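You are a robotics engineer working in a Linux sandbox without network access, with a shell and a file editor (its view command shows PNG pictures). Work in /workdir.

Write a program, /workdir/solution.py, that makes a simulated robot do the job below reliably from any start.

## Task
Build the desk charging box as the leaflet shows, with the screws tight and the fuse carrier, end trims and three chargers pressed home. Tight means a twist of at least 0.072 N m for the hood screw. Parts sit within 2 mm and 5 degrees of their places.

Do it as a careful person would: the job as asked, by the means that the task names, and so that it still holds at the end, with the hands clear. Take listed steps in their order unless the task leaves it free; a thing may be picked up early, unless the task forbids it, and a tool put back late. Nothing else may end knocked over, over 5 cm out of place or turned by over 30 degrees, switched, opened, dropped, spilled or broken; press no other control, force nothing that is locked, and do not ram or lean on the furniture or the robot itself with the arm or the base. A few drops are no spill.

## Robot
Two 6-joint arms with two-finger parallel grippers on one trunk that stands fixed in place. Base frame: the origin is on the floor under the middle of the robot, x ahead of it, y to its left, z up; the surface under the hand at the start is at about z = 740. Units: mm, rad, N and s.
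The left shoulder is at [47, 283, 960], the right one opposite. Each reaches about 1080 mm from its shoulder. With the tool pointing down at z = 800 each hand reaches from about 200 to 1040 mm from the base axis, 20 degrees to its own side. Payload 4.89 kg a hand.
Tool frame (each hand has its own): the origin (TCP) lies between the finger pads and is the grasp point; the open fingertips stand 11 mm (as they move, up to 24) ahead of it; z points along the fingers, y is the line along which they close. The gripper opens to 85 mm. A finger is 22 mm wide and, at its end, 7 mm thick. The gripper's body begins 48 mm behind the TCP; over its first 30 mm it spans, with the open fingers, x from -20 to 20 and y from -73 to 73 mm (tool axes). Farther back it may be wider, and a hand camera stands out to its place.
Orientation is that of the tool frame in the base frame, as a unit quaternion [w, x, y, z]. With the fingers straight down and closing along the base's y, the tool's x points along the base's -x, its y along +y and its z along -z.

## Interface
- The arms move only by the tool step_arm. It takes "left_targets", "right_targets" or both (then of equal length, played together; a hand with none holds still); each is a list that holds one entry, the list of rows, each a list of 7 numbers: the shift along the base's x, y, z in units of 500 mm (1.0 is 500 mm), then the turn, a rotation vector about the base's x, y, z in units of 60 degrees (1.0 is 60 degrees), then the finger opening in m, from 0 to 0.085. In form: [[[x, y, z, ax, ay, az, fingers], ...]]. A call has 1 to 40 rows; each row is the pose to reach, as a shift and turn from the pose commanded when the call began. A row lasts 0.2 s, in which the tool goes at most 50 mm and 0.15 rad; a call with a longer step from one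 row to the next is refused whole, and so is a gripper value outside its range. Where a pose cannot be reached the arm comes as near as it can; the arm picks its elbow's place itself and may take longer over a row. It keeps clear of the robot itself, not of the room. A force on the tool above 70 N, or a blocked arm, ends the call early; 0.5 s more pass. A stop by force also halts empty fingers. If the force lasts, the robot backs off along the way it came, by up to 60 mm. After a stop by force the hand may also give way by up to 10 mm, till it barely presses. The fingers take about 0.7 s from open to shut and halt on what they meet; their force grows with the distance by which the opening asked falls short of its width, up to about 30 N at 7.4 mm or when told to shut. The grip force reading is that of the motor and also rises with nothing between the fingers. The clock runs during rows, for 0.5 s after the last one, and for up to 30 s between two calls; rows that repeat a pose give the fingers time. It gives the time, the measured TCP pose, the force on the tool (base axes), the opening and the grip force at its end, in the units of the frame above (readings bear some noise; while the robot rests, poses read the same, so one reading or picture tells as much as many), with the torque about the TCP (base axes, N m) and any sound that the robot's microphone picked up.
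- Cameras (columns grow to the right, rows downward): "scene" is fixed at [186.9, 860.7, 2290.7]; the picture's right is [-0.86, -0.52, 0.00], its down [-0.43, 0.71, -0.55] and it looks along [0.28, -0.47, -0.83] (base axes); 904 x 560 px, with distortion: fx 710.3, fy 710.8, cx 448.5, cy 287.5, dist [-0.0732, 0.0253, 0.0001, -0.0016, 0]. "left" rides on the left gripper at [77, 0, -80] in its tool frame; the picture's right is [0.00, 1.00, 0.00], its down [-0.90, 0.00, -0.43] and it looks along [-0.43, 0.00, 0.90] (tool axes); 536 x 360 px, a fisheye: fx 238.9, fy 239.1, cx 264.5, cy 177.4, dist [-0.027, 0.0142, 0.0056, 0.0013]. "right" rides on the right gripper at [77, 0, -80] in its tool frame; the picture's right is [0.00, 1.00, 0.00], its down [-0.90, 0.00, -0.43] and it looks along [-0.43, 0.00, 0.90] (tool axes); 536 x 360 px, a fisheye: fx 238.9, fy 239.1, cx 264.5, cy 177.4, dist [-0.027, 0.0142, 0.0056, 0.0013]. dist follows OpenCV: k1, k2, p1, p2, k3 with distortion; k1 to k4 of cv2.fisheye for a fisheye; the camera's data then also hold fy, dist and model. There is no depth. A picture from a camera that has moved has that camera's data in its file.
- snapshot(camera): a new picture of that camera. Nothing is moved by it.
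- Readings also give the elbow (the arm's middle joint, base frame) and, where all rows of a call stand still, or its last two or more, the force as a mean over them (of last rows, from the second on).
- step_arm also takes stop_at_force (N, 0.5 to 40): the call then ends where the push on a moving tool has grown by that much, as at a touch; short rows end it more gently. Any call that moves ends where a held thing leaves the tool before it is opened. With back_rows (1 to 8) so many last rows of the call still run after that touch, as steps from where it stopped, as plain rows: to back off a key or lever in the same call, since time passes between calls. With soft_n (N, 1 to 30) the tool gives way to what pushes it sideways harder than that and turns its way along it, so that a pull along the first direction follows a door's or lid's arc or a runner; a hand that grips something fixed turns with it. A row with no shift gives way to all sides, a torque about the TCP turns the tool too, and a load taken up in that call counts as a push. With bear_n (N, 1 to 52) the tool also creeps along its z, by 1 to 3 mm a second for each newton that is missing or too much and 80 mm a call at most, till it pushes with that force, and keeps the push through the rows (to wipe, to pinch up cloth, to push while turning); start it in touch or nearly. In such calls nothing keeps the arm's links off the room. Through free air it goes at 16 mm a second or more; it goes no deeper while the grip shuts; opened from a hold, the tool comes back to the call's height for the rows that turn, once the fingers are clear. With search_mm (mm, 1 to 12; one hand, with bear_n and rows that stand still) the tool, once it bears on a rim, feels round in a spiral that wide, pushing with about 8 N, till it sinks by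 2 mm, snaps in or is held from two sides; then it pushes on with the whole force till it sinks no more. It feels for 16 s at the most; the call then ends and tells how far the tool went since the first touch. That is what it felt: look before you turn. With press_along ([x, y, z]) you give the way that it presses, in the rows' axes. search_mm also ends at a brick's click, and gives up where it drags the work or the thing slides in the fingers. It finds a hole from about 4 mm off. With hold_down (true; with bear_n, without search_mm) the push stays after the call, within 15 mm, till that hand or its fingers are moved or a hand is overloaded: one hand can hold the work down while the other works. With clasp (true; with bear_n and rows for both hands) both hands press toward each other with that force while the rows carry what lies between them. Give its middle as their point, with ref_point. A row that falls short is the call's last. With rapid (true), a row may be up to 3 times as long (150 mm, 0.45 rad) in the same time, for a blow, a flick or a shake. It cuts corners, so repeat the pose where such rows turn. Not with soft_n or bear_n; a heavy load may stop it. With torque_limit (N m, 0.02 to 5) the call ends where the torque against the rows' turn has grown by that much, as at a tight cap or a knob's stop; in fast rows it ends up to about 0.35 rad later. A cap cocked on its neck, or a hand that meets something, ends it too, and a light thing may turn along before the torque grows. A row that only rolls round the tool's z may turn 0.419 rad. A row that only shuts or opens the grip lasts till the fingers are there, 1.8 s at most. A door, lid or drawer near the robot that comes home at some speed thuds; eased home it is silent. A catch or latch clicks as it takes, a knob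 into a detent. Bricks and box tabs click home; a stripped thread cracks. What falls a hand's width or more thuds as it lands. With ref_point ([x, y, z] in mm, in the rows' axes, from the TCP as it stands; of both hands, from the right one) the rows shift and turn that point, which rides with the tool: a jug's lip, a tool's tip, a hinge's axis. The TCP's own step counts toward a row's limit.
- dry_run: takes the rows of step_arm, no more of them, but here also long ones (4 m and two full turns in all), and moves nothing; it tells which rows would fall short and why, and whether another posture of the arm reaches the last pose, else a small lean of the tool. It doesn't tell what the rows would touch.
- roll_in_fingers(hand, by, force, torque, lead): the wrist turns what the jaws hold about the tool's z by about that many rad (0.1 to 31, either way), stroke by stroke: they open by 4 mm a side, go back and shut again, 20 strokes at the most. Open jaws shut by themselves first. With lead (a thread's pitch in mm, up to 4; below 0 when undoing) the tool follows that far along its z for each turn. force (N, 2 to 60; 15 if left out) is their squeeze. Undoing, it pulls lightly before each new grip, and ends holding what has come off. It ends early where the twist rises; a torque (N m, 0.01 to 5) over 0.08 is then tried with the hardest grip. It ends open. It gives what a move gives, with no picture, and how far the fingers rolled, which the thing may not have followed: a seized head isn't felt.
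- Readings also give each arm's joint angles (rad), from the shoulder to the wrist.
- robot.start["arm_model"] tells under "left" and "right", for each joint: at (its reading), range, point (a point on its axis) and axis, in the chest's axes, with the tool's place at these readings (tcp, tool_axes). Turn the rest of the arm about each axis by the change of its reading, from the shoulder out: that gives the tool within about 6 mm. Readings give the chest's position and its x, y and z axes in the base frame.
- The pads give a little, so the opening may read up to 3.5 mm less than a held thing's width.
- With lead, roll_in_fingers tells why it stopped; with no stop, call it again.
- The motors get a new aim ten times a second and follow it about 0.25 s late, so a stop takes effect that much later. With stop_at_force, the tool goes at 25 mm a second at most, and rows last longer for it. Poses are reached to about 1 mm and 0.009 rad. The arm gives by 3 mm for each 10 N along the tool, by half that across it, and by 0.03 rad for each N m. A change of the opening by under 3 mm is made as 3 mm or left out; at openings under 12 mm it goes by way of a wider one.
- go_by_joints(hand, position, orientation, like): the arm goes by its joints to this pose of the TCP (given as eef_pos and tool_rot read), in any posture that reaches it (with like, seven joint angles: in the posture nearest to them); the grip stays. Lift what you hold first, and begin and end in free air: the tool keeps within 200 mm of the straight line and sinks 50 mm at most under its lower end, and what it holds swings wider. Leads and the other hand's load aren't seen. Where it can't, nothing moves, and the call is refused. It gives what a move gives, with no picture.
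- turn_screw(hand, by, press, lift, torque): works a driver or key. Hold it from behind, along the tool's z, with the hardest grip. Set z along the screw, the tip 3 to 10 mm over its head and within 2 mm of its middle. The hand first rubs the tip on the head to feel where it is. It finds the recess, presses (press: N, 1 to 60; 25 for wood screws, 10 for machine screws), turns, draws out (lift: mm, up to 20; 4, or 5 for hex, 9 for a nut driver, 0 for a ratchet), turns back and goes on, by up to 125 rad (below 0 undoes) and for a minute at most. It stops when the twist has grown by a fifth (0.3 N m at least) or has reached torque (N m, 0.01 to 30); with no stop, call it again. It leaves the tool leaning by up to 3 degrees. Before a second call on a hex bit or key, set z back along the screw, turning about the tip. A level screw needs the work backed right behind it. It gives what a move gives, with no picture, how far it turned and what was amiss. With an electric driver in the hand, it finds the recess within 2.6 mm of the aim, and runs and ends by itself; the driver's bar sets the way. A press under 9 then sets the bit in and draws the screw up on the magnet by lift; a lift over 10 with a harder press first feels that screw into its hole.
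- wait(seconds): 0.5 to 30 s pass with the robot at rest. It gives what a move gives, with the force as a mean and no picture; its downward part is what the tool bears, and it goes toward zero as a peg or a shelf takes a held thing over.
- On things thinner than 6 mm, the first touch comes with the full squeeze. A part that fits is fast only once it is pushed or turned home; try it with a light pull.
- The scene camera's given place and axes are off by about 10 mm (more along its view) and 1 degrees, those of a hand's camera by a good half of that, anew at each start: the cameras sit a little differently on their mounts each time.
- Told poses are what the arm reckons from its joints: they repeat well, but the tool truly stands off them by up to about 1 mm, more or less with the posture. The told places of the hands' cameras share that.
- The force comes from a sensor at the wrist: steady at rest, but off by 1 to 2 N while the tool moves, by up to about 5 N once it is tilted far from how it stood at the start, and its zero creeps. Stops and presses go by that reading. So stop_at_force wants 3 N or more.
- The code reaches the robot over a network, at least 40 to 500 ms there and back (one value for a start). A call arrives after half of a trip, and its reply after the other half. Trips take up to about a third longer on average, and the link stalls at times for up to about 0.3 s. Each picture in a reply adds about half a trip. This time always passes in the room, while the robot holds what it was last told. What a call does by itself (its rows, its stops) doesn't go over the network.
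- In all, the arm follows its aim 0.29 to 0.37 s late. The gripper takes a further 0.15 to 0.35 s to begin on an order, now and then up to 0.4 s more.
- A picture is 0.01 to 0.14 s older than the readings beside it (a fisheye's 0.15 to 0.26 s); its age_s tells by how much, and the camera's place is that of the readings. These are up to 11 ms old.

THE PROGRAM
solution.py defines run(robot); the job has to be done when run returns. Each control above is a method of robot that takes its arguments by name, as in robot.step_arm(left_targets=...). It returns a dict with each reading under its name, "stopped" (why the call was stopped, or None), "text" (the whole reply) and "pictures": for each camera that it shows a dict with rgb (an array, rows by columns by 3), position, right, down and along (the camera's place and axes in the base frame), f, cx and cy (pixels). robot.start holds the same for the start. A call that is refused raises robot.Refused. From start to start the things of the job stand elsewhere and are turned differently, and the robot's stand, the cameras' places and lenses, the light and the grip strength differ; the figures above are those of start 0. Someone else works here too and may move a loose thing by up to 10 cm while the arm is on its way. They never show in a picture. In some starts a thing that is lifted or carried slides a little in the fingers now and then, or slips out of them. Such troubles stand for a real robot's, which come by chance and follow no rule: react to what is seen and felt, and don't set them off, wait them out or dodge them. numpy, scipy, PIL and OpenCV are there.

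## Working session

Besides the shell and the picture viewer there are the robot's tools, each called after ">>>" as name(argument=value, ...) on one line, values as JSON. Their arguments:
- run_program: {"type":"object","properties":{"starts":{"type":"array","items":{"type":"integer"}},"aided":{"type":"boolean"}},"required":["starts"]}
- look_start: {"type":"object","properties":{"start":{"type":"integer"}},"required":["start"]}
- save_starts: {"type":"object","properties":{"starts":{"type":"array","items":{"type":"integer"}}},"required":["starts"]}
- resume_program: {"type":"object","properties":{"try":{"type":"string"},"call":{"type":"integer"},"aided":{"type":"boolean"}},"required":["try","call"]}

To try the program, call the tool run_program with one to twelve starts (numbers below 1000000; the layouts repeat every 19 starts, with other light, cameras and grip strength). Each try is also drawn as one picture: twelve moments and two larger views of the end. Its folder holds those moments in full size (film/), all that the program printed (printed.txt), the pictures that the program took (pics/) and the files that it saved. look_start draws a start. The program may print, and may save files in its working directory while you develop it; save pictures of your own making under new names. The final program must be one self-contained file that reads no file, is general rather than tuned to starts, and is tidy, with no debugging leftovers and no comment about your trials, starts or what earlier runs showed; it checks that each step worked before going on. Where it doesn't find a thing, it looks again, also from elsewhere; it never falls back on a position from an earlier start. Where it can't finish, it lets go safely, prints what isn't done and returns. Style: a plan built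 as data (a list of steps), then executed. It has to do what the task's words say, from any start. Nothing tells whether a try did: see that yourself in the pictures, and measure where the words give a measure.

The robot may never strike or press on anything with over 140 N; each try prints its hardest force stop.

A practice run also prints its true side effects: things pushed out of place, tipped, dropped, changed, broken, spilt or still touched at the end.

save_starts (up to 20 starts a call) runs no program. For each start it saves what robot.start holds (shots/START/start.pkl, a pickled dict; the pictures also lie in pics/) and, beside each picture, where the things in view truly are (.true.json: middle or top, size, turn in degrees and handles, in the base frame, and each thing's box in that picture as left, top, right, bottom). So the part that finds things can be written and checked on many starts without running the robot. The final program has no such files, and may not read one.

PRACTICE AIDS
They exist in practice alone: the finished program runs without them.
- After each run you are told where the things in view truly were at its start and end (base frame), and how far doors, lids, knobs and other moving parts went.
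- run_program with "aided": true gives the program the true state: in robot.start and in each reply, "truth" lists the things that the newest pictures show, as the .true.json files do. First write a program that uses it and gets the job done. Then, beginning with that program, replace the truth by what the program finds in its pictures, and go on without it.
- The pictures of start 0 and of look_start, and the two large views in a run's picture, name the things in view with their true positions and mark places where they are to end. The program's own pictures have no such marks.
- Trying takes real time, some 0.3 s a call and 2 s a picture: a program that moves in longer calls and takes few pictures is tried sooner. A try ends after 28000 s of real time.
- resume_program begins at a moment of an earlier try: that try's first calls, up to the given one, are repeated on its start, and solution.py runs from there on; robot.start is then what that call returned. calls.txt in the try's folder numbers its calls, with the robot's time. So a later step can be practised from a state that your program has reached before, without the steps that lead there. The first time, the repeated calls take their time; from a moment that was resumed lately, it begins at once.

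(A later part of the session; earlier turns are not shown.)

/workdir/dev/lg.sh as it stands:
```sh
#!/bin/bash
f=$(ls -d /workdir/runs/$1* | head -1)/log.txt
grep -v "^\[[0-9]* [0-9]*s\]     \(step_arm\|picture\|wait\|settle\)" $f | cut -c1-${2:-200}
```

>>> run_program(starts=[129,130,131,132,133,134,135,136,137,138,139,140])

```text
start 129: the program ran to its end; ended at 1938 s after 877 calls; force stops 0; side effects: none; picture: runs/045_start129/film.png
truly, at the start (base frame, mm): charging box foot middle [549.0, -78.0, 762.0], turned -45.0 degrees; green busbar middle [747.0, -115.0, 767.0], turned -90.0 degrees; brown busbar middle [783.0, -115.0, 771.0], turned -90.0 degrees; blue busbar middle [819.0, -115.0, 771.0], turned -90.0 degrees; fuse block middle [585.0, 275.0, 759.0], turned 9.0 degrees; switch module middle [734.0, 317.0, 774.0], turned 105.0 degrees; socket module middle [847.0, 281.0, 772.0], turned -94.0 degrees; socket module middle [842.0, 216.0, 772.0], turned -94.0 degrees; socket module middle [676.0, 257.0, 772.0], turned -6.0 degrees; usb module middle [746.0, 153.0, 772.0], turned 66.0 degrees; window hood middle [883.0, -115.0, 775.0], turned -90.0 degrees; fuse carrier middle [616.0, 186.0, 758.0], turned 177.0 degrees; hood screw middle [640.0, -380.0, 760.0], turned -90.0 degrees; hood screw middle [640.0, -414.0, 760.0], turned -90.0 degrees; hood screw middle [640.0, -448.0, 760.0], turned -90.0 degrees; hood screw middle [742.0, -577.0, 743.0], turned -61.0 degrees
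truly, at the end (base frame, mm): charging box foot middle [550.0, -78.0, 762.0], turned -45.0 degrees; switch module middle [500.0, -29.0, 770.0], turned 135.0 degrees; socket module middle [575.0, -102.0, 768.0], turned -45.0 degrees; socket module middle [612.0, -139.0, 768.0], turned -45.0 degrees; socket module middle [538.0, -66.0, 768.0], turned -45.0 degrees; usb module middle [648.0, -176.0, 768.0], turned -45.0 degrees; window hood middle [557.0, -85.0, 771.0], turned -44.0 degrees; fuse carrier middle [466.0, 5.0, 776.0], turned 135.0 degrees; hood screw middle [666.0, -214.0, 783.0], turned 124.0 degrees; hood screw middle [687.0, -193.0, 783.0], turned 12.0 degrees; end trim middle [436.0, 33.0, 793.0], turned 135.0 degrees; end trim middle [677.0, -204.0, 793.0], turned 135.0 degrees; cube charger middle [612.0, -139.0, 793.0], turned -45.0 degrees; cube charger middle [575.0, -102.0, 793.0], turned -45.0 degrees; cube charger middle [538.0, -66.0, 793.0], turned -45.0 degrees
fit switch: the switch does not show where it was
BUILT

start 130: the program ran to its end; ended at 2538 s after 1141 calls; force stops 0; side effects: none; picture: runs/045_start130/film.png
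truly, at the start (base frame, mm): charging box foot middle [627.0, 120.0, 762.0], turned -110.0 degrees; green busbar middle [791.0, 76.0, 767.0], turned -89.0 degrees; brown busbar middle [827.0, 76.0, 771.0], turned -89.0 degrees; blue busbar middle [863.0, 77.0, 771.0], turned -89.0 degrees; fuse block middle [691.0, 547.0, 760.0], turned -53.0 degrees; switch module middle [807.0, 592.0, 766.0], turned 100.0 degrees; socket module middle [895.0, 495.0, 772.0], turned -90.0 degrees; socket module middle [830.0, 452.0, 772.0], turned -179.0 degrees; socket module middle [895.0, 365.0, 772.0], turned -90.0 degrees; usb module middle [795.0, 380.0, 772.0], turned -90.0 degrees; window hood middle [927.0, 78.0, 775.0], turned -89.0 degrees; fuse carrier middle [677.0, 371.0, 758.0], turned -154.0 degrees; hood screw middle [832.0, -145.0, 748.0], turned 53.0 degrees; hood screw middle [690.0, -214.0, 760.0], turned -90.0 degrees; hood screw middle [737.0, -249.0, 756.0], turned -117.0 degrees; hood screw middle [657.0, -314.0, 743.0], turned -81.0 degrees
truly, at the end (base frame, mm): charging box foot middle [628.0, 121.0, 762.0], turned -110.0 degrees; fuse block middle [668.0, 233.0, 761.0], turned 70.0 degrees; switch module middle [651.0, 186.0, 770.0], turned -109.0 degrees; socket module middle [617.0, 89.0, 768.0], turned -110.0 degrees; socket module middle [634.0, 138.0, 768.0], turned -110.0 degrees; socket module middle [599.0, 40.0, 768.0], turned -110.0 degrees; usb module middle [581.0, -9.0, 768.0], turned 71.0 degrees; window hood middle [625.0, 112.0, 771.0], turned -109.0 degrees; fuse carrier middle [668.0, 233.0, 776.0], turned -109.0 degrees; end trim middle [681.0, 271.0, 793.0], turned 71.0 degrees; end trim middle [568.0, -48.0, 793.0],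 turned 71.0 degrees; cube charger middle [634.0, 138.0, 793.0], turned -110.0 degrees; cube charger middle [599.0, 40.0, 793.0], turned -110.0 degrees; cube charger middle [617.0, 89.0, 793.0], turned -110.0 degrees
fit switch: the switch left the fingers
start screw: the screw does not show where it was
start screw: the screw does not show where it was
start screw: the screw does not show where it was
start screw: the screw does not show where it was
start screw: the screw does not show where it was
tighten screw: the screw did not come tight
tighten screw: the screw did not come tight
tighten screw: the screw did not come tight
BUILT

start 131: the program ran to its end; ended at 2078 s after 971 calls; force stops 0; side effects: none; picture: runs/045_start131/film.png
truly, at the start (base frame, mm): charging box foot middle [678.0, 42.0, 762.0], turned -75.0 degrees; green busbar middle [797.0, 35.0, 767.0], turned -90.0 degrees; brown busbar middle [833.0, 35.0, 771.0], turned -90.0 degrees; blue busbar middle [869.0, 35.0, 771.0], turned -90.0 degrees; fuse block middle [900.0, 348.0, 765.0], turned 50.0 degrees; switch module middle [813.0, 400.0, 774.0], turned 46.0 degrees; socket module middle [848.0, 483.0, 766.0], turned 18.0 degrees; socket module middle [728.0, 513.0, 762.0], turned 95.0 degrees; socket module middle [939.0, 488.0, 766.0], turned 128.0 degrees; usb module middle [751.0, 297.0, 772.0], turned 93.0 degrees; window hood middle [935.0, 93.0, 775.0], turned 92.0 degrees; fuse carrier middle [690.0, 353.0, 758.0], turned -45.0 degrees; end trim middle [747.0, -250.0, 758.0], turned 0.0 degrees; end trim middle [747.0, -345.0, 758.0], turned 0.0 degrees; cube charger middle [827.0, -242.0, 778.0], turned -90.0 degrees; cube charger middle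 [827.0, -310.0, 778.0], turned -90.0 degrees
truly, at the end (base frame, mm): charging box foot middle [679.0, 41.0, 762.0], turned -76.0 degrees; switch module middle [662.0, 108.0, 770.0], turned -75.0 degrees; socket module middle [688.0, 8.0, 768.0], turned -76.0 degrees; socket module middle [701.0, -43.0, 768.0], turned -76.0 degrees; socket module middle [675.0, 58.0, 768.0], turned -76.0 degrees; usb module middle [713.0, -94.0, 768.0], turned 104.0 degrees; window hood middle [681.0, 31.0, 771.0], turned -76.0 degrees; fuse carrier middle [650.0, 156.0, 776.0], turned 105.0 degrees; end trim middle [722.0, -133.0, 793.0], turned -76.0 degrees; end trim middle [640.0, 195.0, 793.0], turned 104.0 degrees; cube charger middle [688.0, 8.0, 793.0], turned -76.0 degrees; cube charger middle [701.0, -43.0, 793.0], turned -76.0 degrees; cube charger middle [675.0, 58.0, 793.0], turned -76.0 degrees
start screw: the screw left the fingers
BUILT

start 132: the program ran to its end; ended at 2301 s after 1015 calls; force stops 0; side effects: none; picture: runs/045_start132/film.png
truly, at the start (base frame, mm): charging box foot middle [591.0, -36.0, 762.0], turned -95.0 degrees; green busbar middle [793.0, -5.0, 767.0], turned -90.0 degrees; brown busbar middle [829.0, -5.0, 771.0], turned -90.0 degrees; blue busbar middle [865.0, -5.0, 771.0], turned -90.0 degrees; fuse block middle [707.0, 442.0, 761.0], turned 114.0 degrees; switch module middle [792.0, 317.0, 774.0], turned -37.0 degrees; socket module middle [947.0, 359.0, 766.0], turned -121.0 degrees; socket module middle [666.0, 322.0, 766.0], turned 72.0 degrees; socket module middle [921.0, 270.0, 772.0], turned 1.0 degrees; usb module middle [702.0, 236.0, 772.0], turned -84.0 degrees; window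 hood middle [929.0, -4.0, 775.0], turned -90.0 degrees; fuse carrier middle [796.0, 225.0, 753.0], turned -88.0 degrees; hood screw middle [690.0, -280.0, 760.0], turned -90.0 degrees; hood screw middle [565.0, -265.0, 743.0], turned 79.0 degrees; hood screw middle [690.0, -348.0, 760.0], turned -90.0 degrees; hood screw middle [667.0, -473.0, 743.0], turned -48.0 degrees
truly, at the end (base frame, mm): charging box foot middle [592.0, -36.0, 762.0], turned -95.0 degrees; switch module middle [599.0, 33.0, 770.0], turned -95.0 degrees; socket module middle [594.0, -18.0, 768.0], turned -95.0 degrees; socket module middle [589.0, -70.0, 768.0], turned -95.0 degrees; socket module middle [584.0, -122.0, 768.0], turned -95.0 degrees; usb module middle [579.0, -174.0, 768.0], turned -95.0 degrees; window hood middle [592.0, -46.0, 771.0], turned -95.0 degrees; fuse carrier middle [603.0, 82.0, 776.0], turned -95.0 degrees; end trim middle [576.0, -215.0, 793.0], turned -95.0 degrees; end trim middle [607.0, 122.0, 793.0], turned 84.0 degrees; cube charger middle [584.0, -122.0, 793.0], turned -95.0 degrees; cube charger middle [589.0, -70.0, 793.0], turned -95.0 degrees; cube charger middle [594.0, -18.0, 793.0], turned -95.0 degrees
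fit fuse carrier: the fuse carrier has slid too far in the fingers
fit socket: the socket does not show where it was
fit socket: the socket left the fingers
BUILT

start 133: the program ran to its end; ended at 2081 s after 992 calls; force stops 0; side effects: none; picture: runs/045_start133/film.png
truly, at the start (base frame, mm): charging box foot middle [672.0, 5.0, 762.0], turned -94.0 degrees; green busbar middle [797.0, -15.0, 767.0], turned -90.0 degrees; brown busbar middle [833.0, -15.0, 771.0], turned -90.0 degrees; blue busbar middle [869.0, -15.0, 771.0], turned -90.0 degrees; fuse block middle [685.0, 438.0, 761.0], turned -110.0 degrees; switch module middle [744.0, 365.0, 774.0], turned -91.0 degrees; socket module middle [676.0, 359.0, 772.0], turned -128.0 degrees; socket module middle [924.0, 361.0, 772.0], turned -175.0 degrees; socket module middle [918.0, 204.0, 768.0], turned -79.0 degrees; usb module middle [769.0, 297.0, 772.0], turned 105.0 degrees; window hood middle [933.0, -15.0, 775.0], turned -90.0 degrees; fuse carrier middle [797.0, 226.0, 756.0], turned -87.0 degrees; end trim middle [747.0, -302.0, 758.0], turned 0.0 degrees; end trim middle [746.0, -397.0, 758.0], turned 0.0 degrees; cube charger middle [827.0, -294.0, 778.0], turned -90.0 degrees; cube charger middle [826.0, -362.0, 778.0], turned -90.0 degrees
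truly, at the end (base frame, mm): charging box foot middle [672.0, 4.0, 762.0], turned -94.0 degrees; switch module middle [678.0, 74.0, 770.0], turned -95.0 degrees; socket module middle [670.0, -29.0, 768.0], turned -94.0 degrees; socket module middle [674.0, 23.0, 768.0], turned -94.0 degrees; usb module middle [662.0, -134.0, 768.0], turned 85.0 degrees; window hood middle [672.0, -5.0, 771.0], turned -94.0 degrees; fuse carrier middle [682.0, 123.0, 776.0], turned -94.0 degrees; end trim middle [659.0, -173.0, 793.0], turned 86.0 degrees; end trim middle [685.0, 164.0, 793.0], turned 86.0 degrees; cube charger middle [666.0, -81.0, 793.0], turned -94.0 degrees; cube charger middle [670.0, -29.0, 793.0], turned -95.0 degrees; cube charger middle [674.0, 23.0, 793.0], turned -94.0 degrees
fit fuse carrier: the fuse carrier does not go into its seat
start screw: the fingers did not close on the screw
BUILT

start 134: the program ran to its end; ended at 2492 s after 1084 calls; force stops 0; side effects: none; picture: runs/045_start134/film.png
truly, at the start (base frame, mm): charging box foot middle [600.0, -14.0, 762.0], turned -92.0 degrees; green busbar middle [697.0, -15.0, 767.0], turned -90.0 degrees; brown busbar middle [733.0, -15.0, 771.0], turned -90.0 degrees; blue busbar middle [769.0, -15.0, 771.0], turned -90.0 degrees; fuse block middle [729.0, 235.0, 765.0], turned -178.0 degrees; switch module middle [707.0, 418.0, 774.0], turned 36.0 degrees; socket module middle [800.0, 438.0, 766.0], turned 144.0 degrees; socket module middle [811.0, 350.0, 772.0], turned 52.0 degrees; socket module middle [563.0, 316.0, 766.0], turned -86.0 degrees; usb module middle [644.0, 294.0, 772.0], turned -95.0 degrees; window hood middle [833.0, -15.0, 775.0],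 turned -90.0 degrees; fuse carrier middle [562.0, 217.0, 754.0], turned -102.0 degrees; hood screw middle [680.0, -293.0, 755.0], turned 54.0 degrees; hood screw middle [590.0, -314.0, 760.0], turned -90.0 degrees; hood screw middle [676.0, -339.0, 755.0], turned -144.0 degrees; hood screw middle [583.0, -486.0, 743.0], turned -38.0 degrees
truly, at the end (base frame, mm): charging box foot middle [600.0, -14.0, 762.0], turned -93.0 degrees; switch module middle [603.0, 56.0, 770.0], turned -93.0 degrees; socket module middle [596.0, -100.0, 768.0], turned -93.0 degrees; socket module middle [601.0, 4.0, 768.0], turned -93.0 degrees; socket module middle [599.0, -48.0, 768.0], turned -93.0 degrees; usb module middle [593.0, -152.0, 768.0], turned 87.0 degrees; window hood middle [599.0, -23.0, 771.0], turned -93.0 degrees; fuse carrier middle [606.0, 104.0, 776.0], turned -93.0 degrees; end trim middle [591.0, -192.0, 793.0], turned 87.0 degrees; end trim middle [607.0, 145.0, 793.0], turned -93.0 degrees; cube charger middle [596.0, -100.0, 793.0], turned -93.0 degrees; cube charger middle [599.0, -48.0, 793.0], turned -93.0 degrees; cube charger middle [601.0, 4.0, 793.0], turned -93.0 degrees
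start screw: the screw left the fingers
BUILT

start 135: the program ran to its end; ended at 2270 s after 979 calls; force stops 0; side effects: none; picture: runs/045_start135/film.png
truly, at the start (base frame, mm): charging box foot middle [562.0, 67.0, 762.0], turned 109.0 degrees; green busbar middle [747.0, 35.0, 767.0], turned -90.0 degrees; brown busbar middle [783.0, 35.0, 771.0], turned -90.0 degrees; blue busbar middle [819.0, 35.0, 771.0], turned -90.0 degrees; fuse block middle [823.0, 474.0, 765.0], turned -43.0 degrees; switch module middle [664.0, 402.0, 774.0], turned -67.0 degrees; socket module middle [676.0, 503.0, 766.0], turned 136.0 degrees; socket module middle [810.0, 366.0, 772.0], turned 85.0 degrees; socket module middle [831.0, 255.0, 766.0], turned -98.0 degrees; usb module middle [745.0, 330.0, 772.0], turned -90.0 degrees; window hood middle [883.0, 35.0, 775.0], turned -90.0 degrees; fuse carrier middle [689.0, 302.0, 758.0], turned 82.0 degrees; hood screw middle [640.0, -230.0, 760.0], turned -90.0 degrees; hood screw middle [640.0, -264.0, 760.0], turned -90.0 degrees; hood screw middle [733.0, -301.0, 756.0], turned 60.0 degrees; hood screw middle [629.0, -385.0, 756.0], turned 113.0 degrees
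truly, at the end (base frame, mm): charging box foot middle [563.0, 67.0, 762.0], turned 110.0 degrees; fuse block middle [604.0, -44.0, 761.0], turned -70.0 degrees; switch module middle [587.0, 0.0, 770.0], turned -71.0 degrees; socket module middle [535.0, 147.0, 768.0], turned 110.0 degrees; usb module middle [518.0, 197.0, 768.0], turned 110.0 degrees; window hood middle [561.0, 75.0, 771.0], turned 110.0 degrees; fuse carrier middle [604.0, -44.0, 776.0], turned 110.0 degrees; end trim middle [618.0, -84.0, 793.0], turned -71.0 degrees; end trim middle [504.0, 234.0, 793.0], turned 110.0 degrees; cube charger middle [570.0, 50.0, 793.0], turned 110.0 degrees; cube charger middle [535.0, 147.0, 793.0], turned 110.0 degrees; cube charger middle [552.0, 99.0, 793.0], turned 110.0 degrees
fit charger: the charger left the fingers
fit charger: the charger left the fingers
BUILT

start 136: the program ran to its end; ended at 2338 s after 1067 calls; force stops 0; side effects: none; picture: runs/045_start136/film.png
truly, at the start (base frame, mm): charging box foot middle [537.0, -34.0, 762.0], turned 105.0 degrees; green busbar middle [747.0, -65.0, 767.0], turned -90.0 degrees; brown busbar middle [783.0, -65.0, 771.0], turned -90.0 degrees; blue busbar middle [819.0, -65.0, 771.0], turned -90.0 degrees; fuse block middle [676.0, 294.0, 765.0], turned 43.0 degrees; switch module middle [650.0, 414.0, 763.0], turned -85.0 degrees; socket module middle [882.0, 388.0, 766.0], turned 131.0 degrees; socket module middle [856.0, 295.0, 772.0], turned 163.0 degrees; socket module middle [845.0, 215.0, 772.0], turned -90.0 degrees; usb module middle [710.0, 201.0, 772.0], turned 57.0 degrees; window hood middle [883.0, -65.0, 775.0], turned -90.0 degrees; fuse carrier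 middle [604.0, 204.0, 753.0], turned -180.0 degrees; end trim middle [697.0, -350.0, 758.0], turned 0.0 degrees; end trim middle [697.0, -445.0, 758.0], turned 0.0 degrees; cube charger middle [777.0, -342.0, 778.0], turned -90.0 degrees; cube charger middle [777.0, -410.0, 778.0], turned -90.0 degrees
truly, at the end (base frame, mm): charging box foot middle [534.0, -33.0, 762.0], turned 106.0 degrees; switch module middle [553.0, -100.0, 770.0], turned -74.0 degrees; socket module middle [512.0, 50.0, 768.0], turned 106.0 degrees; socket module middle [539.0, -50.0, 768.0], turned 105.0 degrees; socket module middle [525.0, 1.0, 768.0], turned 106.0 degrees; usb module middle [498.0, 100.0, 768.0], turned 106.0 degrees; window hood middle [532.0, -24.0, 771.0], turned 106.0 degrees; fuse carrier middle [566.0, -147.0, 776.0], turned 106.0 degrees; end trim middle [487.0, 139.0, 793.0], turned 105.0 degrees; end trim middle [578.0, -187.0, 793.0], turned 105.0 degrees; cube charger middle [512.0, 50.0, 793.0], turned 106.0 degrees; cube charger middle [525.0, 1.0, 793.0], turned 106.0 degrees; cube charger middle [539.0, -50.0, 793.0], turned 106.0 degrees
fit switch: the switch does not go into its seat
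fit switch: the switch does not go into its seat
start screw: the screw left the fingers
BUILT

start 137: the program ran to its end; ended at 2133 s after 956 calls; force stops 0; side effects: none; picture: runs/045_start137/film.png
truly, at the start (base frame, mm): charging box foot middle [597.0, -97.0, 762.0], turned -116.0 degrees; green busbar middle [787.0, -72.0, 767.0], turned -92.0 degrees; brown busbar middle [823.0, -73.0, 771.0], turned -92.0 degrees; blue busbar middle [859.0, -74.0, 771.0], turned -92.0 degrees; fuse block middle [665.0, 320.0, 765.0], turned -31.0 degrees; switch module middle [799.0, 304.0, 774.0], turned -54.0 degrees; socket module middle [920.0, 350.0, 772.0], turned 28.0 degrees; socket module middle [893.0, 282.0, 772.0], turned -90.0 degrees; socket module middle [892.0, 172.0, 766.0], turned -179.0 degrees; usb module middle [763.0, 214.0, 772.0], turned 140.0 degrees; window hood middle [923.0, -77.0, 775.0], turned -92.0 degrees; fuse carrier middle [655.0, 139.0, 746.0], turned 10.0 degrees; hood screw middle [690.0, -330.0, 760.0], turned -90.0 degrees; hood screw middle [653.0, -388.0, 743.0], turned 105.0 degrees; hood screw middle [690.0, -398.0, 760.0], turned -90.0 degrees; hood screw middle [689.0, -464.0, 755.0], turned -101.0 degrees
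truly, at the end (base frame, mm): charging box foot middle [598.0, -97.0, 762.0], turned -116.0 degrees; fuse block middle [649.0, 9.0, 761.0], turned 64.0 degrees; switch module middle [629.0, -34.0, 770.0], turned -116.0 degrees; socket module middle [584.0, -128.0, 768.0], turned -116.0 degrees; socket module middle [561.0, -175.0, 768.0], turned -116.0 degrees; usb module middle [538.0, -222.0, 768.0], turned 64.0 degrees; window hood middle [594.0, -106.0, 771.0], turned -116.0 degrees; fuse carrier middle [649.0, 9.0, 776.0], turned 64.0 degrees; hood screw middle [534.0, -264.0, 783.0], turned -152.0 degrees; hood screw middle [507.0, -251.0, 783.0], turned -56.0 degrees; end trim middle [520.0, -258.0, 793.0], turned 64.0 degrees; end trim middle [668.0, 46.0, 793.0], turned 64.0 degrees; cube charger middle [561.0, -175.0, 793.0], turned -116.0 degrees; cube charger middle [584.0, -128.0, 793.0], turned -116.0 degrees; cube charger middle [606.0, -81.0, 793.0], turned -116.0 degrees
fit hood: the hood left the fingers
fit hood: the hood left the fingers
BUILT

start 138: the program ran to its end; ended at 2176 s after 881 calls; force stops 0; side effects: none; picture: runs/045_start138/film.png
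truly, at the start (base frame, mm): charging box foot middle [526.0, 99.0, 762.0], turned 73.0 degrees; green busbar middle [697.0, 85.0, 767.0], turned -90.0 degrees; brown busbar middle [733.0, 85.0, 771.0], turned -90.0 degrees; blue busbar middle [769.0, 85.0, 771.0], turned -90.0 degrees; fuse block middle [584.0, 521.0, 765.0], turned -133.0 degrees; switch module middle [842.0, 323.0, 768.0], turned -119.0 degrees; socket module middle [795.0, 495.0, 772.0], turned -90.0 degrees; socket module middle [795.0, 430.0, 772.0], turned -90.0 degrees; socket module middle [620.0, 445.0, 772.0], turned -89.0 degrees; usb module middle [695.0, 380.0, 772.0], turned -90.0 degrees; window hood middle [833.0, 85.0, 775.0], turned -90.0 degrees; fuse carrier middle [673.0, 336.0, 758.0], turned -90.0 degrees; hood screw middle [590.0, -180.0, 760.0], turned -90.0 degrees; hood screw middle [590.0, -214.0, 760.0], turned -90.0 degrees; hood screw middle [590.0, -248.0, 760.0], turned -90.0 degrees; hood screw middle [558.0, -381.0, 743.0], turned -89.0 degrees
truly, at the end (base frame, mm): charging box foot middle [526.0, 99.0, 762.0], turned 72.0 degrees; switch module middle [504.0, 32.0, 770.0], turned 72.0 degrees; socket module middle [521.0, 82.0, 768.0], turned 72.0 degrees; socket module middle [552.0, 181.0, 768.0], turned 72.0 degrees; socket module middle [537.0, 132.0, 768.0], turned 72.0 degrees; usb module middle [568.0, 230.0, 768.0], turned -108.0 degrees; window hood middle [528.0, 107.0, 771.0], turned 72.0 degrees; fuse carrier middle [490.0, -15.0, 776.0], turned 72.0 degrees; end trim middle [476.0, -54.0, 793.0], turned 72.0 degrees; end trim middle [580.0, 268.0, 793.0], turned 72.0 degrees; cube charger middle [521.0, 82.0, 793.0], turned 72.0 degrees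; cube charger middle [537.0, 132.0, 793.0], turned 72.0 degrees; cube charger middle [552.0, 181.0, 793.0], turned 72.0 degrees
BUILT

start 139: the program ran to its end; ended at 2263 s after 956 calls; force stops 0; side effects: none; picture: runs/045_start139/film.png
truly, at the start (base frame, mm): charging box foot middle [557.0, -35.0, 762.0], turned -85.0 degrees; green busbar middle [697.0, -15.0, 767.0], turned -90.0 degrees; brown busbar middle [733.0, -15.0, 771.0], turned -90.0 degrees; blue busbar middle [769.0, -15.0, 771.0], turned -90.0 degrees; fuse block middle [584.0, 356.0, 765.0], turned -36.0 degrees; switch module middle [706.0, 433.0, 768.0], turned -154.0 degrees; socket module middle [811.0, 419.0, 772.0], turned 44.0 degrees; socket module middle [795.0, 330.0, 772.0], turned -90.0 degrees; socket module middle [795.0, 265.0, 772.0], turned -90.0 degrees; usb module middle [702.0, 293.0, 772.0], turned 99.0 degrees; window hood middle [833.0, -15.0, 775.0], turned -90.0 degrees; fuse carrier middle [695.0, 206.0, 746.0], turned 103.0 degrees; hood screw middle [557.0, -273.0, 743.0], turned -94.0 degrees; hood screw middle [679.0, -295.0, 755.0], turned -146.0 degrees; hood screw middle [590.0, -348.0, 760.0], turned -90.0 degrees; hood screw middle [594.0, -459.0, 755.0], turned 114.0 degrees
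truly, at the end (base frame, mm): charging box foot middle [558.0, -36.0, 762.0], turned -85.0 degrees; fuse block middle [548.0, 82.0, 761.0], turned -85.0 degrees; switch module middle [552.0, 34.0, 770.0], turned 95.0 degrees; socket module middle [557.0, -17.0, 768.0], turned -85.0 degrees; socket module middle [561.0, -69.0, 768.0], turned -85.0 degrees; usb module middle [570.0, -174.0, 768.0], turned 95.0 degrees; window hood middle [559.0, -46.0, 771.0], turned -85.0 degrees; fuse carrier middle [548.0, 82.0, 776.0], turned 95.0 degrees; end trim middle [573.0, -214.0, 793.0], turned 95.0 degrees; end trim middle [544.0, 123.0, 793.0], turned 95.0 degrees; cube charger middle [566.0, -121.0, 793.0], turned -85.0 degrees; cube charger middle [561.0, -69.0, 793.0], turned -85.0 degrees; cube charger middle [557.0, -17.0, 793.0], turned -85.0 degrees
BUILT

start 140: the program ran to its end; ended at 2153 s after 946 calls; force stops 0; side effects: none; picture: runs/045_start140/film.png
truly, at the start (base frame, mm): charging box foot middle [551.0, -59.0, 762.0], turned 84.0 degrees; green busbar middle [747.0, -65.0, 767.0], turned -90.0 degrees; brown busbar middle [783.0, -65.0, 771.0], turned -90.0 degrees; blue busbar middle [819.0, -65.0, 771.0], turned -90.0 degrees; fuse block middle [670.0, 269.0, 765.0], turned 32.0 degrees; switch module middle [727.0, 359.0, 774.0], turned 163.0 degrees; socket module middle [864.0, 369.0, 772.0], turned -78.0 degrees; socket module middle [848.0, 285.0, 772.0], turned -87.0 degrees; socket module middle [852.0, 220.0, 772.0], turned -87.0 degrees; usb module middle [664.0, 121.0, 761.0], turned 118.0 degrees; window hood middle [883.0, -65.0, 775.0], turned -90.0 degrees; fuse carrier middle [697.0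, 210.0, 758.0], turned 41.0 degrees; hood screw middle [640.0, -364.0, 760.0], turned -90.0 degrees; hood screw middle [640.0, -398.0, 760.0], turned -90.0 degrees; hood screw middle [737.0, -511.0, 756.0], turned 16.0 degrees; end trim middle [697.0, -350.0, 758.0], turned 0.0 degrees
truly, at the end (base frame, mm): charging box foot middle [552.0, -58.0, 762.0], turned 84.0 degrees; switch module middle [546.0, -128.0, 770.0], turned 85.0 degrees; socket module middle [556.0, -24.0, 768.0], turned 84.0 degrees; socket module middle [561.0, 27.0, 768.0], turned 84.0 degrees; socket module middle [551.0, -76.0, 768.0], turned 84.0 degrees; usb module middle [566.0, 79.0, 768.0], turned 84.0 degrees; window hood middle [554.0, -49.0, 771.0], turned 85.0 degrees; fuse carrier middle [541.0, -176.0, 776.0], turned 84.0 degrees; end trim middle [537.0, -217.0, 793.0], turned 84.0 degrees; end trim middle [570.0, 119.0, 793.0], turned 84.0 degrees; cube charger middle [561.0, 27.0, 793.0], turned 84.0 degrees; cube charger middle [556.0, -24.0, 793.0], turned 84.0 degrees; cube charger middle [551.0, -76.0, 793.0], turned 84.0 degrees
fit socket: the socket does not show where it was
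fit charger: the charger left the fingers
BUILT
```

```bash
cd /workdir; ls; dev/lg.sh 045_start130 200 | tail -120
```

```text
dev
pics
runs
shots
solution.py
src
start0
[998 2555s]   confirm 0.85 [ 0.09 -0.03  0.  ] [-0.  -0.   0.2]
[1003 2561s]   firm 0.80 free 0.81 [ 0.01 -0.07  0.13] [0. 0. 0.]
[1003 2561s]   in hand 0.80 [0.01 0.42 0.  ] [0. 0. 0.]
[1005 2565s]   firm 0.72 free 0.74 [ 0.04 -0.02  0.03] [0.1 0.  0.1]
[1005 2565s]   in hand 0.72 [ 0.02 -0.05  0.  ] [0. 0. 0.]
[1005 2566s]   box 0.71 [-0.22  0.72  0.05] [0.  0.  0.1]
[1005 2566s]   mate [ 0.45 -0.25  0.02] [0.  0.  0.1]
[1008 2570s]   firm 0.76 free 0.76 [ 0.01  0.22 -0.29] [0.4 0.  0. ]
[1008 2570s]   in hand 0.76 [0.01 0.   0.  ] [0. 0. 0.]
[1008 2571s]   box 0.67 [-0.13  0.22  0.06] [0. 0. 0.]
[1008 2571s]   mate [ 0.28 -0.29  0.03] [ 0.  -0.   0.2]
[1011 2576s]   touch [ 0.2 -0.1  1.1]
[1012 2580s]   bear [ 0.4 -0.1  0.9] [-1.7 -1.5  7.9]
[1013 2584s]   bear 16 [ 0.5 -0.2  0.7] [-2.1 -1.3 16.3]
[1014 2588s]   bear 24 [ 0.4 -0.4 -0.2] [-4.5 -6.2 23.8]
[1021 2598s]   box 0.70 [-0.12 -0.46  0.03] [-0.  -0.   0.1]
[1021 2598s] SEAT trim 0.78 at seat 0.42 [0.86 0.33 0.72] [-0.1  0.3  0.1]
[1021 2598s] DONE fit trim no truth
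[1021 2598s] RSS 295
[1021 2598s] snap 1021 {}
[1021 2598s] STEP press trim (178, 0, 47.0) 0
[1023 2601s]   box 0.69 [-0.16 -0.34  0.  ] [-0.  -0.   0.2]
[1025 2603s]   press touch [ 0.1 -0.3  0.5]
[1026 2608s]   pressed [ 0.3 -0.2  0.4] [-8.5 -5.1 33.5]
[1028 2611s] PRESSED trim True 0.5
[1029 2612s] DONE press trim no truth
[1029 2612s] RSS 295
[1029 2612s] snap 1029 {}
[1029 2612s] STEP fit charger (-18, 0, 29) 0
[1029 2614s] take charger right 44.0 [ 0.   0.  46.1] y-0.0 t180.0 7.0
[1031 2617s]   confirm 0.72 [-0.3   0.48 -0.07] [-0.   0.1 -0.1]
[1037 2622s]   firm 0.63 free 0.64 [-0.2  -0.05 -0.21] [-0.2  0.1 -0. ]
[1037 2622s]   in hand 0.63 [ 0.18  0.01 -0.  ] [-0.1  0.   0. ]
[1039 2626s]   firm 0.18 free 0.66 [ 0.37 -0.04 -5.51] [-0.2  0.2 -0.2]
[1039 2626s]   in hand 0.66 [-0.24 -0.03 -5.51] [-0.2  0.2 -0.2]
[1039 2626s]   box 0.66 [ 0.42  0.68 -0.01] [-0.   0.  -0.2]
[1039 2626s]   mate [-0.11  0.58 -0.  ] [-0.  0. -0.]
[1044 2635s]   firm 0.66 free 0.65 [ 0.26 -0.   -0.1 ] [-0.  -0.5 -0.1]
[1044 2635s]   in hand 0.66 [ 0.1 -0.   0. ] [-0. -0. -0.]
[1044 2635s]   box 0.65 [-0.25  0.39 -0.  ] [-0.   0.   0.1]
[1044 2635s]   mate [-0.19  0.4   0.  ] [-0. -0. -0.]
[1048 2644s]   touch [-0.2 -0.4  8.1]
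[1049 2647s]   bear [0.  0.2 7.5] [-2.1 -1.4  8.5]
[1050 2651s]   bear 16 [0.1 0.1 5. ] [-1.9 -2.  14.7]
[1051 2655s]   bear 24 [0.3 0.  0.9] [-3.9 -5.1 22.4]
[1060 2668s]   box 0.75 [ 0.04 -0.2   0.06] [-0.  0.  0.]
[1060 2668s] SEAT charger 0.81 at seat 0.51 [-0.92  0.54  0.43] [-0.   0.2 -0.1]
[1060 2668s] DONE fit charger no truth
[1060 2668s] RSS 295
[1060 2668s] snap 1060 {}
[1060 2668s] STEP press charger (-18, 0, 29) 0
[1062 2672s]   box 0.61 [-0.22  0.3   0.  ] [-0.   0.   0.1]
[1064 2675s]   press touch [-0.1  0.2 -0.3]
[1065 2680s]   pressed [ 0.2  0.1 -0.6] [-5.4  2.4 32.7]
[1067 2683s] PRESSED charger True -0.4
[1068 2685s] DONE press charger no truth
[1068 2685s] RSS 295
[1068 2685s] snap 1068 {}
[1068 2685s] STEP fit charger (34, 0, 29) 0
[1068 2686s] take charger right 44.0 [ 0.   0.  46.1] y-0.0 t180.0 7.0
[1071 2692s]   confirm 0.77 [-0.06 -0.03  0.03] [-0.   0.1  0.2]
[1076 2697s]   firm 0.60 free 0.63 [ 0.39 -0.03 -0.68] [-0.2 -1.3 -0. ]
[1076 2697s]   in hand 0.60 [ 0.31  0.   -0.  ] [-0.1 -0.  -0. ]
[1078 2700s]   firm 0.64 free 0.66 [ 0.49 -0.08 -0.55] [-0.2 -1.1 -0.2]
[1078 2700s]   in hand 0.64 [-0.14  0.   -0.  ] [-0.1 -0.  -0. ]
[1078 2701s]   box 0.67 [ 0.43  0.06 -0.01] [ 0.  0. -0.]
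[1078 2701s]   mate [ 0.15  0.08 -0.  ] [-0.  0. -0.]
[1083 2710s]   firm 0.70 free 0.74 [ 0.33  0.02 -0.47] [-0.  -1.2 -0. ]
[1083 2710s]   in hand 0.70 [ 0.3   0.01 -0.  ] [-0.1 -0.  -0. ]
[1083 2710s]   box 0.64 [-0.3   0.14 -0.03] [ 0.  0. -0.]
[1083 2710s]   mate [ 0.15  0.08 -0.  ] [0.  0.  0.1]
[1087 2720s]   touch [-0.4 -0.3 11.2]
[1088 2724s]   bear [-0.2 -0.2  7.9] [-2.4 -1.4  8.4]
[1089 2727s]   bear 16 [0. 0. 5.] [-3.9 -2.7 15. ]
[1090 2731s]   bear 24 [ 0.3 -0.1  1. ] [-4.  -2.8 24.8]
[1098 2744s]   box 0.73 [-0.07 -0.64  0.05] [-0.  -0.  -0.1]
[1098 2744s] SEAT charger 0.82 at seat 0.55 [-0.69  0.4   0.32] [-0.2  0.2 -0.3]
[1098 2744s] DONE fit charger no truth
[1098 2744s] RSS 295
[1098 2744s] snap 1098 {}
[1098 2744s] STEP press charger (34, 0, 29) 0
[1100 2748s]   box 0.68 [-0.34  0.3  -0.01] [-0. -0.  0.]
[1102 2751s]   press touch [ 0.4  0.4 -0.3]
[1103 2757s]   pressed [ 0.8  0.1 -0.6] [-8.   4.2 33.9]
[1105 2761s] PRESSED charger True -0.4
[1106 2762s] DONE press charger no truth
[1106 2762s] RSS 295
[1106 2762s] snap 1106 {}
[1106 2762s] STEP fit charger (86, 0, 29) 0
[1106 2763s] take charger right 44.0 [ 0.   0.  46.1] y-0.0 t180.0 7.0
[1109 2767s]   confirm 0.71 [ 0.14 -0.05  0.08] [-0.  -0.  -0.7]
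[1114 2772s]   firm 0.64 free 0.67 [-0.76 -0.04 -0.24] [-0.2  1.  -0.1]
[1114 2772s]   in hand 0.64 [0.57 0.01 0.  ] [-0.1  0.  -0. ]
[1116 2775s]   firm 0.68 free 0.70 [ 0.05 -0.05 -0.51] [-0.1 -0.7 -0.1]
[1116 2775s]   in hand 0.68 [ 0.1 -0.  -0. ] [-0.1 -0.  -0. ]
[1116 2776s]   box 0.64 [0.38 0.18 0.  ] [-0.  -0.  -0.1]
[1116 2776s]   mate [ 0.    0.08 -0.  ] [-0.  -0.   0.1]
[1121 2785s]   firm 0.65 free 0.67 [ 0.23 -0.02 -0.54] [-0.1 -1.  -0. ]
[1121 2785s]   in hand 0.65 [ 0.1  0.  -0. ] [-0.1 -0.  -0. ]
[1121 2785s]   box 0.62 [-0.11  0.41  0.02] [ 0. -0. -0.]
[1121 2785s]   mate [-0.04 -0.03 -0.  ] [ 0. -0. -0.]
[1123 2792s]   touch [-0.3 -0.2 12.4]
[1124 2796s]   bear [-0.3 -0.2  8. ] [-2.6 -1.7  7.7]
[1125 2800s]   bear 16 [-0.1 -0.   2.9] [-3.6 -2.5 12. ]
[1126 2805s]   bear 24 [ 0.2 -0.1  1. ] [-6.9 -5.3 23.1]
[1132 2814s]   box 0.67 [-0.11 -0.46  0.03] [-0.  -0.   0.1]
[1132 2814s] SEAT charger 0.76 at seat 0.57 [-0.3  -0.53  0.91] [-1.   0.  -0.1]
[1132 2814s] DONE fit charger no truth
[1132 2814s] RSS 295
[1132 2814s] snap 1132 {}
[1132 2814s] STEP press charger (86, 0, 29) 0
[1134 2818s]   box 0.76 [-0.43  0.02  0.03] [ 0. -0.  0.]
[1136 2821s]   press touch [-0.   0.2  0.3]
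[1137 2827s]   pressed [0.3 0.4 0.1] [-8.4 -5.7 33.7]
[1139 2831s] PRESSED charger True 0.3
[1140 2832s] DONE press charger no truth
[1140 2832s] RSS 295
[1140 2832s] snap 1140 {}
[1141 2834s] END 0
[1141 2834s] snap 1141 {}
```

```bash
cd /workdir; dev/lg.sh 045_start130 220 | grep -n -i -E "screw|STEP|tight|turn" | sed -n 1,200p | cut -c1-240 | grep -n -A200 -m1 "STEP.*screw" | head -120; cat runs/045_start130/printed.txt | head -40
```

```text
26:348:[533 1630s] STEP start screw (-160, -15, 35.0) 0
27-349:[533 1676s] take screw left 8.8 [-0.  -3.5 36.3] y-90.0 t180.0 7.0
28-360:[556 1712s] DONE start screw no truth
29-363:[556 1712s] STEP start screw (-160, 15, 35.0) 0
30-364:[556 1742s] take screw right 4.1 [ -6.5   3.8 -17.4] y-30.0 t0.0 7.0
31-366:[559 1751s] TROUBLE start screw the screw does not show where it was
32-367:[559 1751s] STEP start screw (-160, 15, 35.0) 1
33-368:[565 1762s] examine screw 0.96 [ 831.9 -145.2  756.4] y-144.7 t180.0
34-369:[565 1790s] take screw right 8.694393261448909 [-22.8  -0.   18.8] y-174.3 t102.0 7.0
35-371:[575 1809s] set aside screw [ 508.3 -286.6  743.8] y-1.2 t78.0
36-372:[585 1824s] examine screw 0.97 [ 508.6 -287.7  742. ] y2.7 t78.0
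37-373:[585 1824s] take screw right 4.1 [-24.7   0.    0. ] y180.0 t102.0 7.0
38-389:[626 1881s] DONE start screw no truth
39-392:[626 1881s] STEP start screw (178, -15, 35.0) 0
40-393:[626 1886s] take screw right 4.1 [ -4.8   5.7 -17.4] y-50.0 t0.0 7.0
41-395:[629 1892s] TROUBLE start screw the screw does not show where it was
42-396:[629 1892s] STEP start screw (178, -15, 35.0) 1
43-397:[635 1899s] examine screw 0.95 [ 831.8 -144.9  756.4] y-114.8 t180.0
44-398:[635 1909s] take screw right 8.698860204004895 [-20.9   0.6  27.6] y18.2 t102.0 7.0
45-400:[644 1924s] set aside screw [ 557.8 -287.5  744.3] y176.1 t78.0
46-401:[653 1936s] examine screw 0.97 [ 557.4 -287.4  742. ] y175.9 t78.0
47-402:[653 1936s] take screw right 4.1 [-24.7   0.    0. ] y-0.0 t102.0 7.0
48-418:[698 2001s] DONE start screw no truth
49-421:[698 2001s] STEP start screw (178, 15, 35.0) 0
50-422:[698 2002s] take screw right 4.1 [ -7.    2.6 -17.4] y-20.0 t0.0 7.0
51-424:[702 2007s] TROUBLE start screw the screw does not show where it was
52-425:[702 2007s] STEP start screw (178, 15, 35.0) 1
53-426:[704 2008s] searching screw
54-428:[717 2024s] small screw 0.95 [ 831.8 -145.2  756.4] y-133.9 t180.0
55-429:[717 2024s] take screw right 4.1 [ -5.7   4.8 -17.4] y-40.0 t0.0 7.0
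56-431:[719 2027s] TROUBLE start screw the screw does not show where it was
57-432:[719 2027s] STEP start screw (178, 15, 35.0) 2
58-433:[725 2033s] examine screw 0.95 [ 834.7 -142.2  729.6] y-133.2 t16.5
59-434:[725 2038s] take screw right 8.649623515017499 [-11.5  -4.   34.9] y39.4 t163.5 7.0
60-436:[727 2042s] TROUBLE start screw the screw does not show where it was
61-437:[727 2042s] STEP start screw (178, 15, 35.0) 3
62-438:[734 2050s] examine screw 0.94 [ 831.8 -145.1  756.4] y-174.4 t180.0
63-439:[734 2051s] take screw right 4.1 [ -1.3   7.4 -17.4] y-80.0 t0.0 7.0
64-455:[777 2113s] DONE start screw no truth
65-458:[777 2113s] STEP tighten screw (-160, -15, 35.0) 0
66-475:[809 2169s] DONE tighten screw no truth
67-478:[809 2169s] STEP tighten screw (-160, 15, 35.0) 0
68-491:[825 2200s] DONE tighten screw no truth
69-494:[825 2200s] STEP tighten screw (178, -15, 35.0) 0
70-508:[842 2248s] TROUBLE tighten screw the screw did not come tight
71-509:[842 2248s] STEP tighten screw (178, -15, 35.0) 1
72-523:[860 2295s] TROUBLE tighten screw the screw did not come tight
73-524:[860 2295s] STEP tighten screw (178, -15, 35.0) 2
74-546:[896 2375s] TROUBLE tighten screw the screw did not come tight
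75-547:[896 2375s] STEP tighten screw (178, -15, 35.0) 3
76-568:[930 2431s] DONE tighten screw no truth
77-571:[930 2431s] STEP tighten screw (178, 15, 35.0) 0
78-584:[945 2463s] DONE tighten screw no truth
79-587:[945 2463s] STEP stow driver None 0
80-596:[959 2486s] STEP fit trim (-160, 0, 47.0) 0
81-618:[987 2536s] STEP press trim (-160, 0, 47.0) 0
82-626:[995 2550s] STEP fit trim (178, 0, 47.0) 0
83-648:[1021 2598s] STEP press trim (178, 0, 47.0) 0
84-656:[1029 2612s] STEP fit charger (-18, 0, 29) 0
85-678:[1060 2668s] STEP press charger (-18, 0, 29) 0
86-686:[1068 2685s] STEP fit charger (34, 0, 29) 0
87-708:[1098 2744s] STEP press charger (34, 0, 29) 0
88-716:[1106 2762s] STEP fit charger (86, 0, 29) 0
89-738:[1132 2814s] STEP press charger (86, 0, 29) 0
fit switch: the switch left the fingers
start screw: the screw does not show where it was
start screw: the screw does not show where it was
start screw: the screw does not show where it was
start screw: the screw does not show where it was
start screw: the screw does not show where it was
tighten screw: the screw did not come tight
tighten screw: the screw did not come tight
tighten screw: the screw did not come tight
BUILT
```

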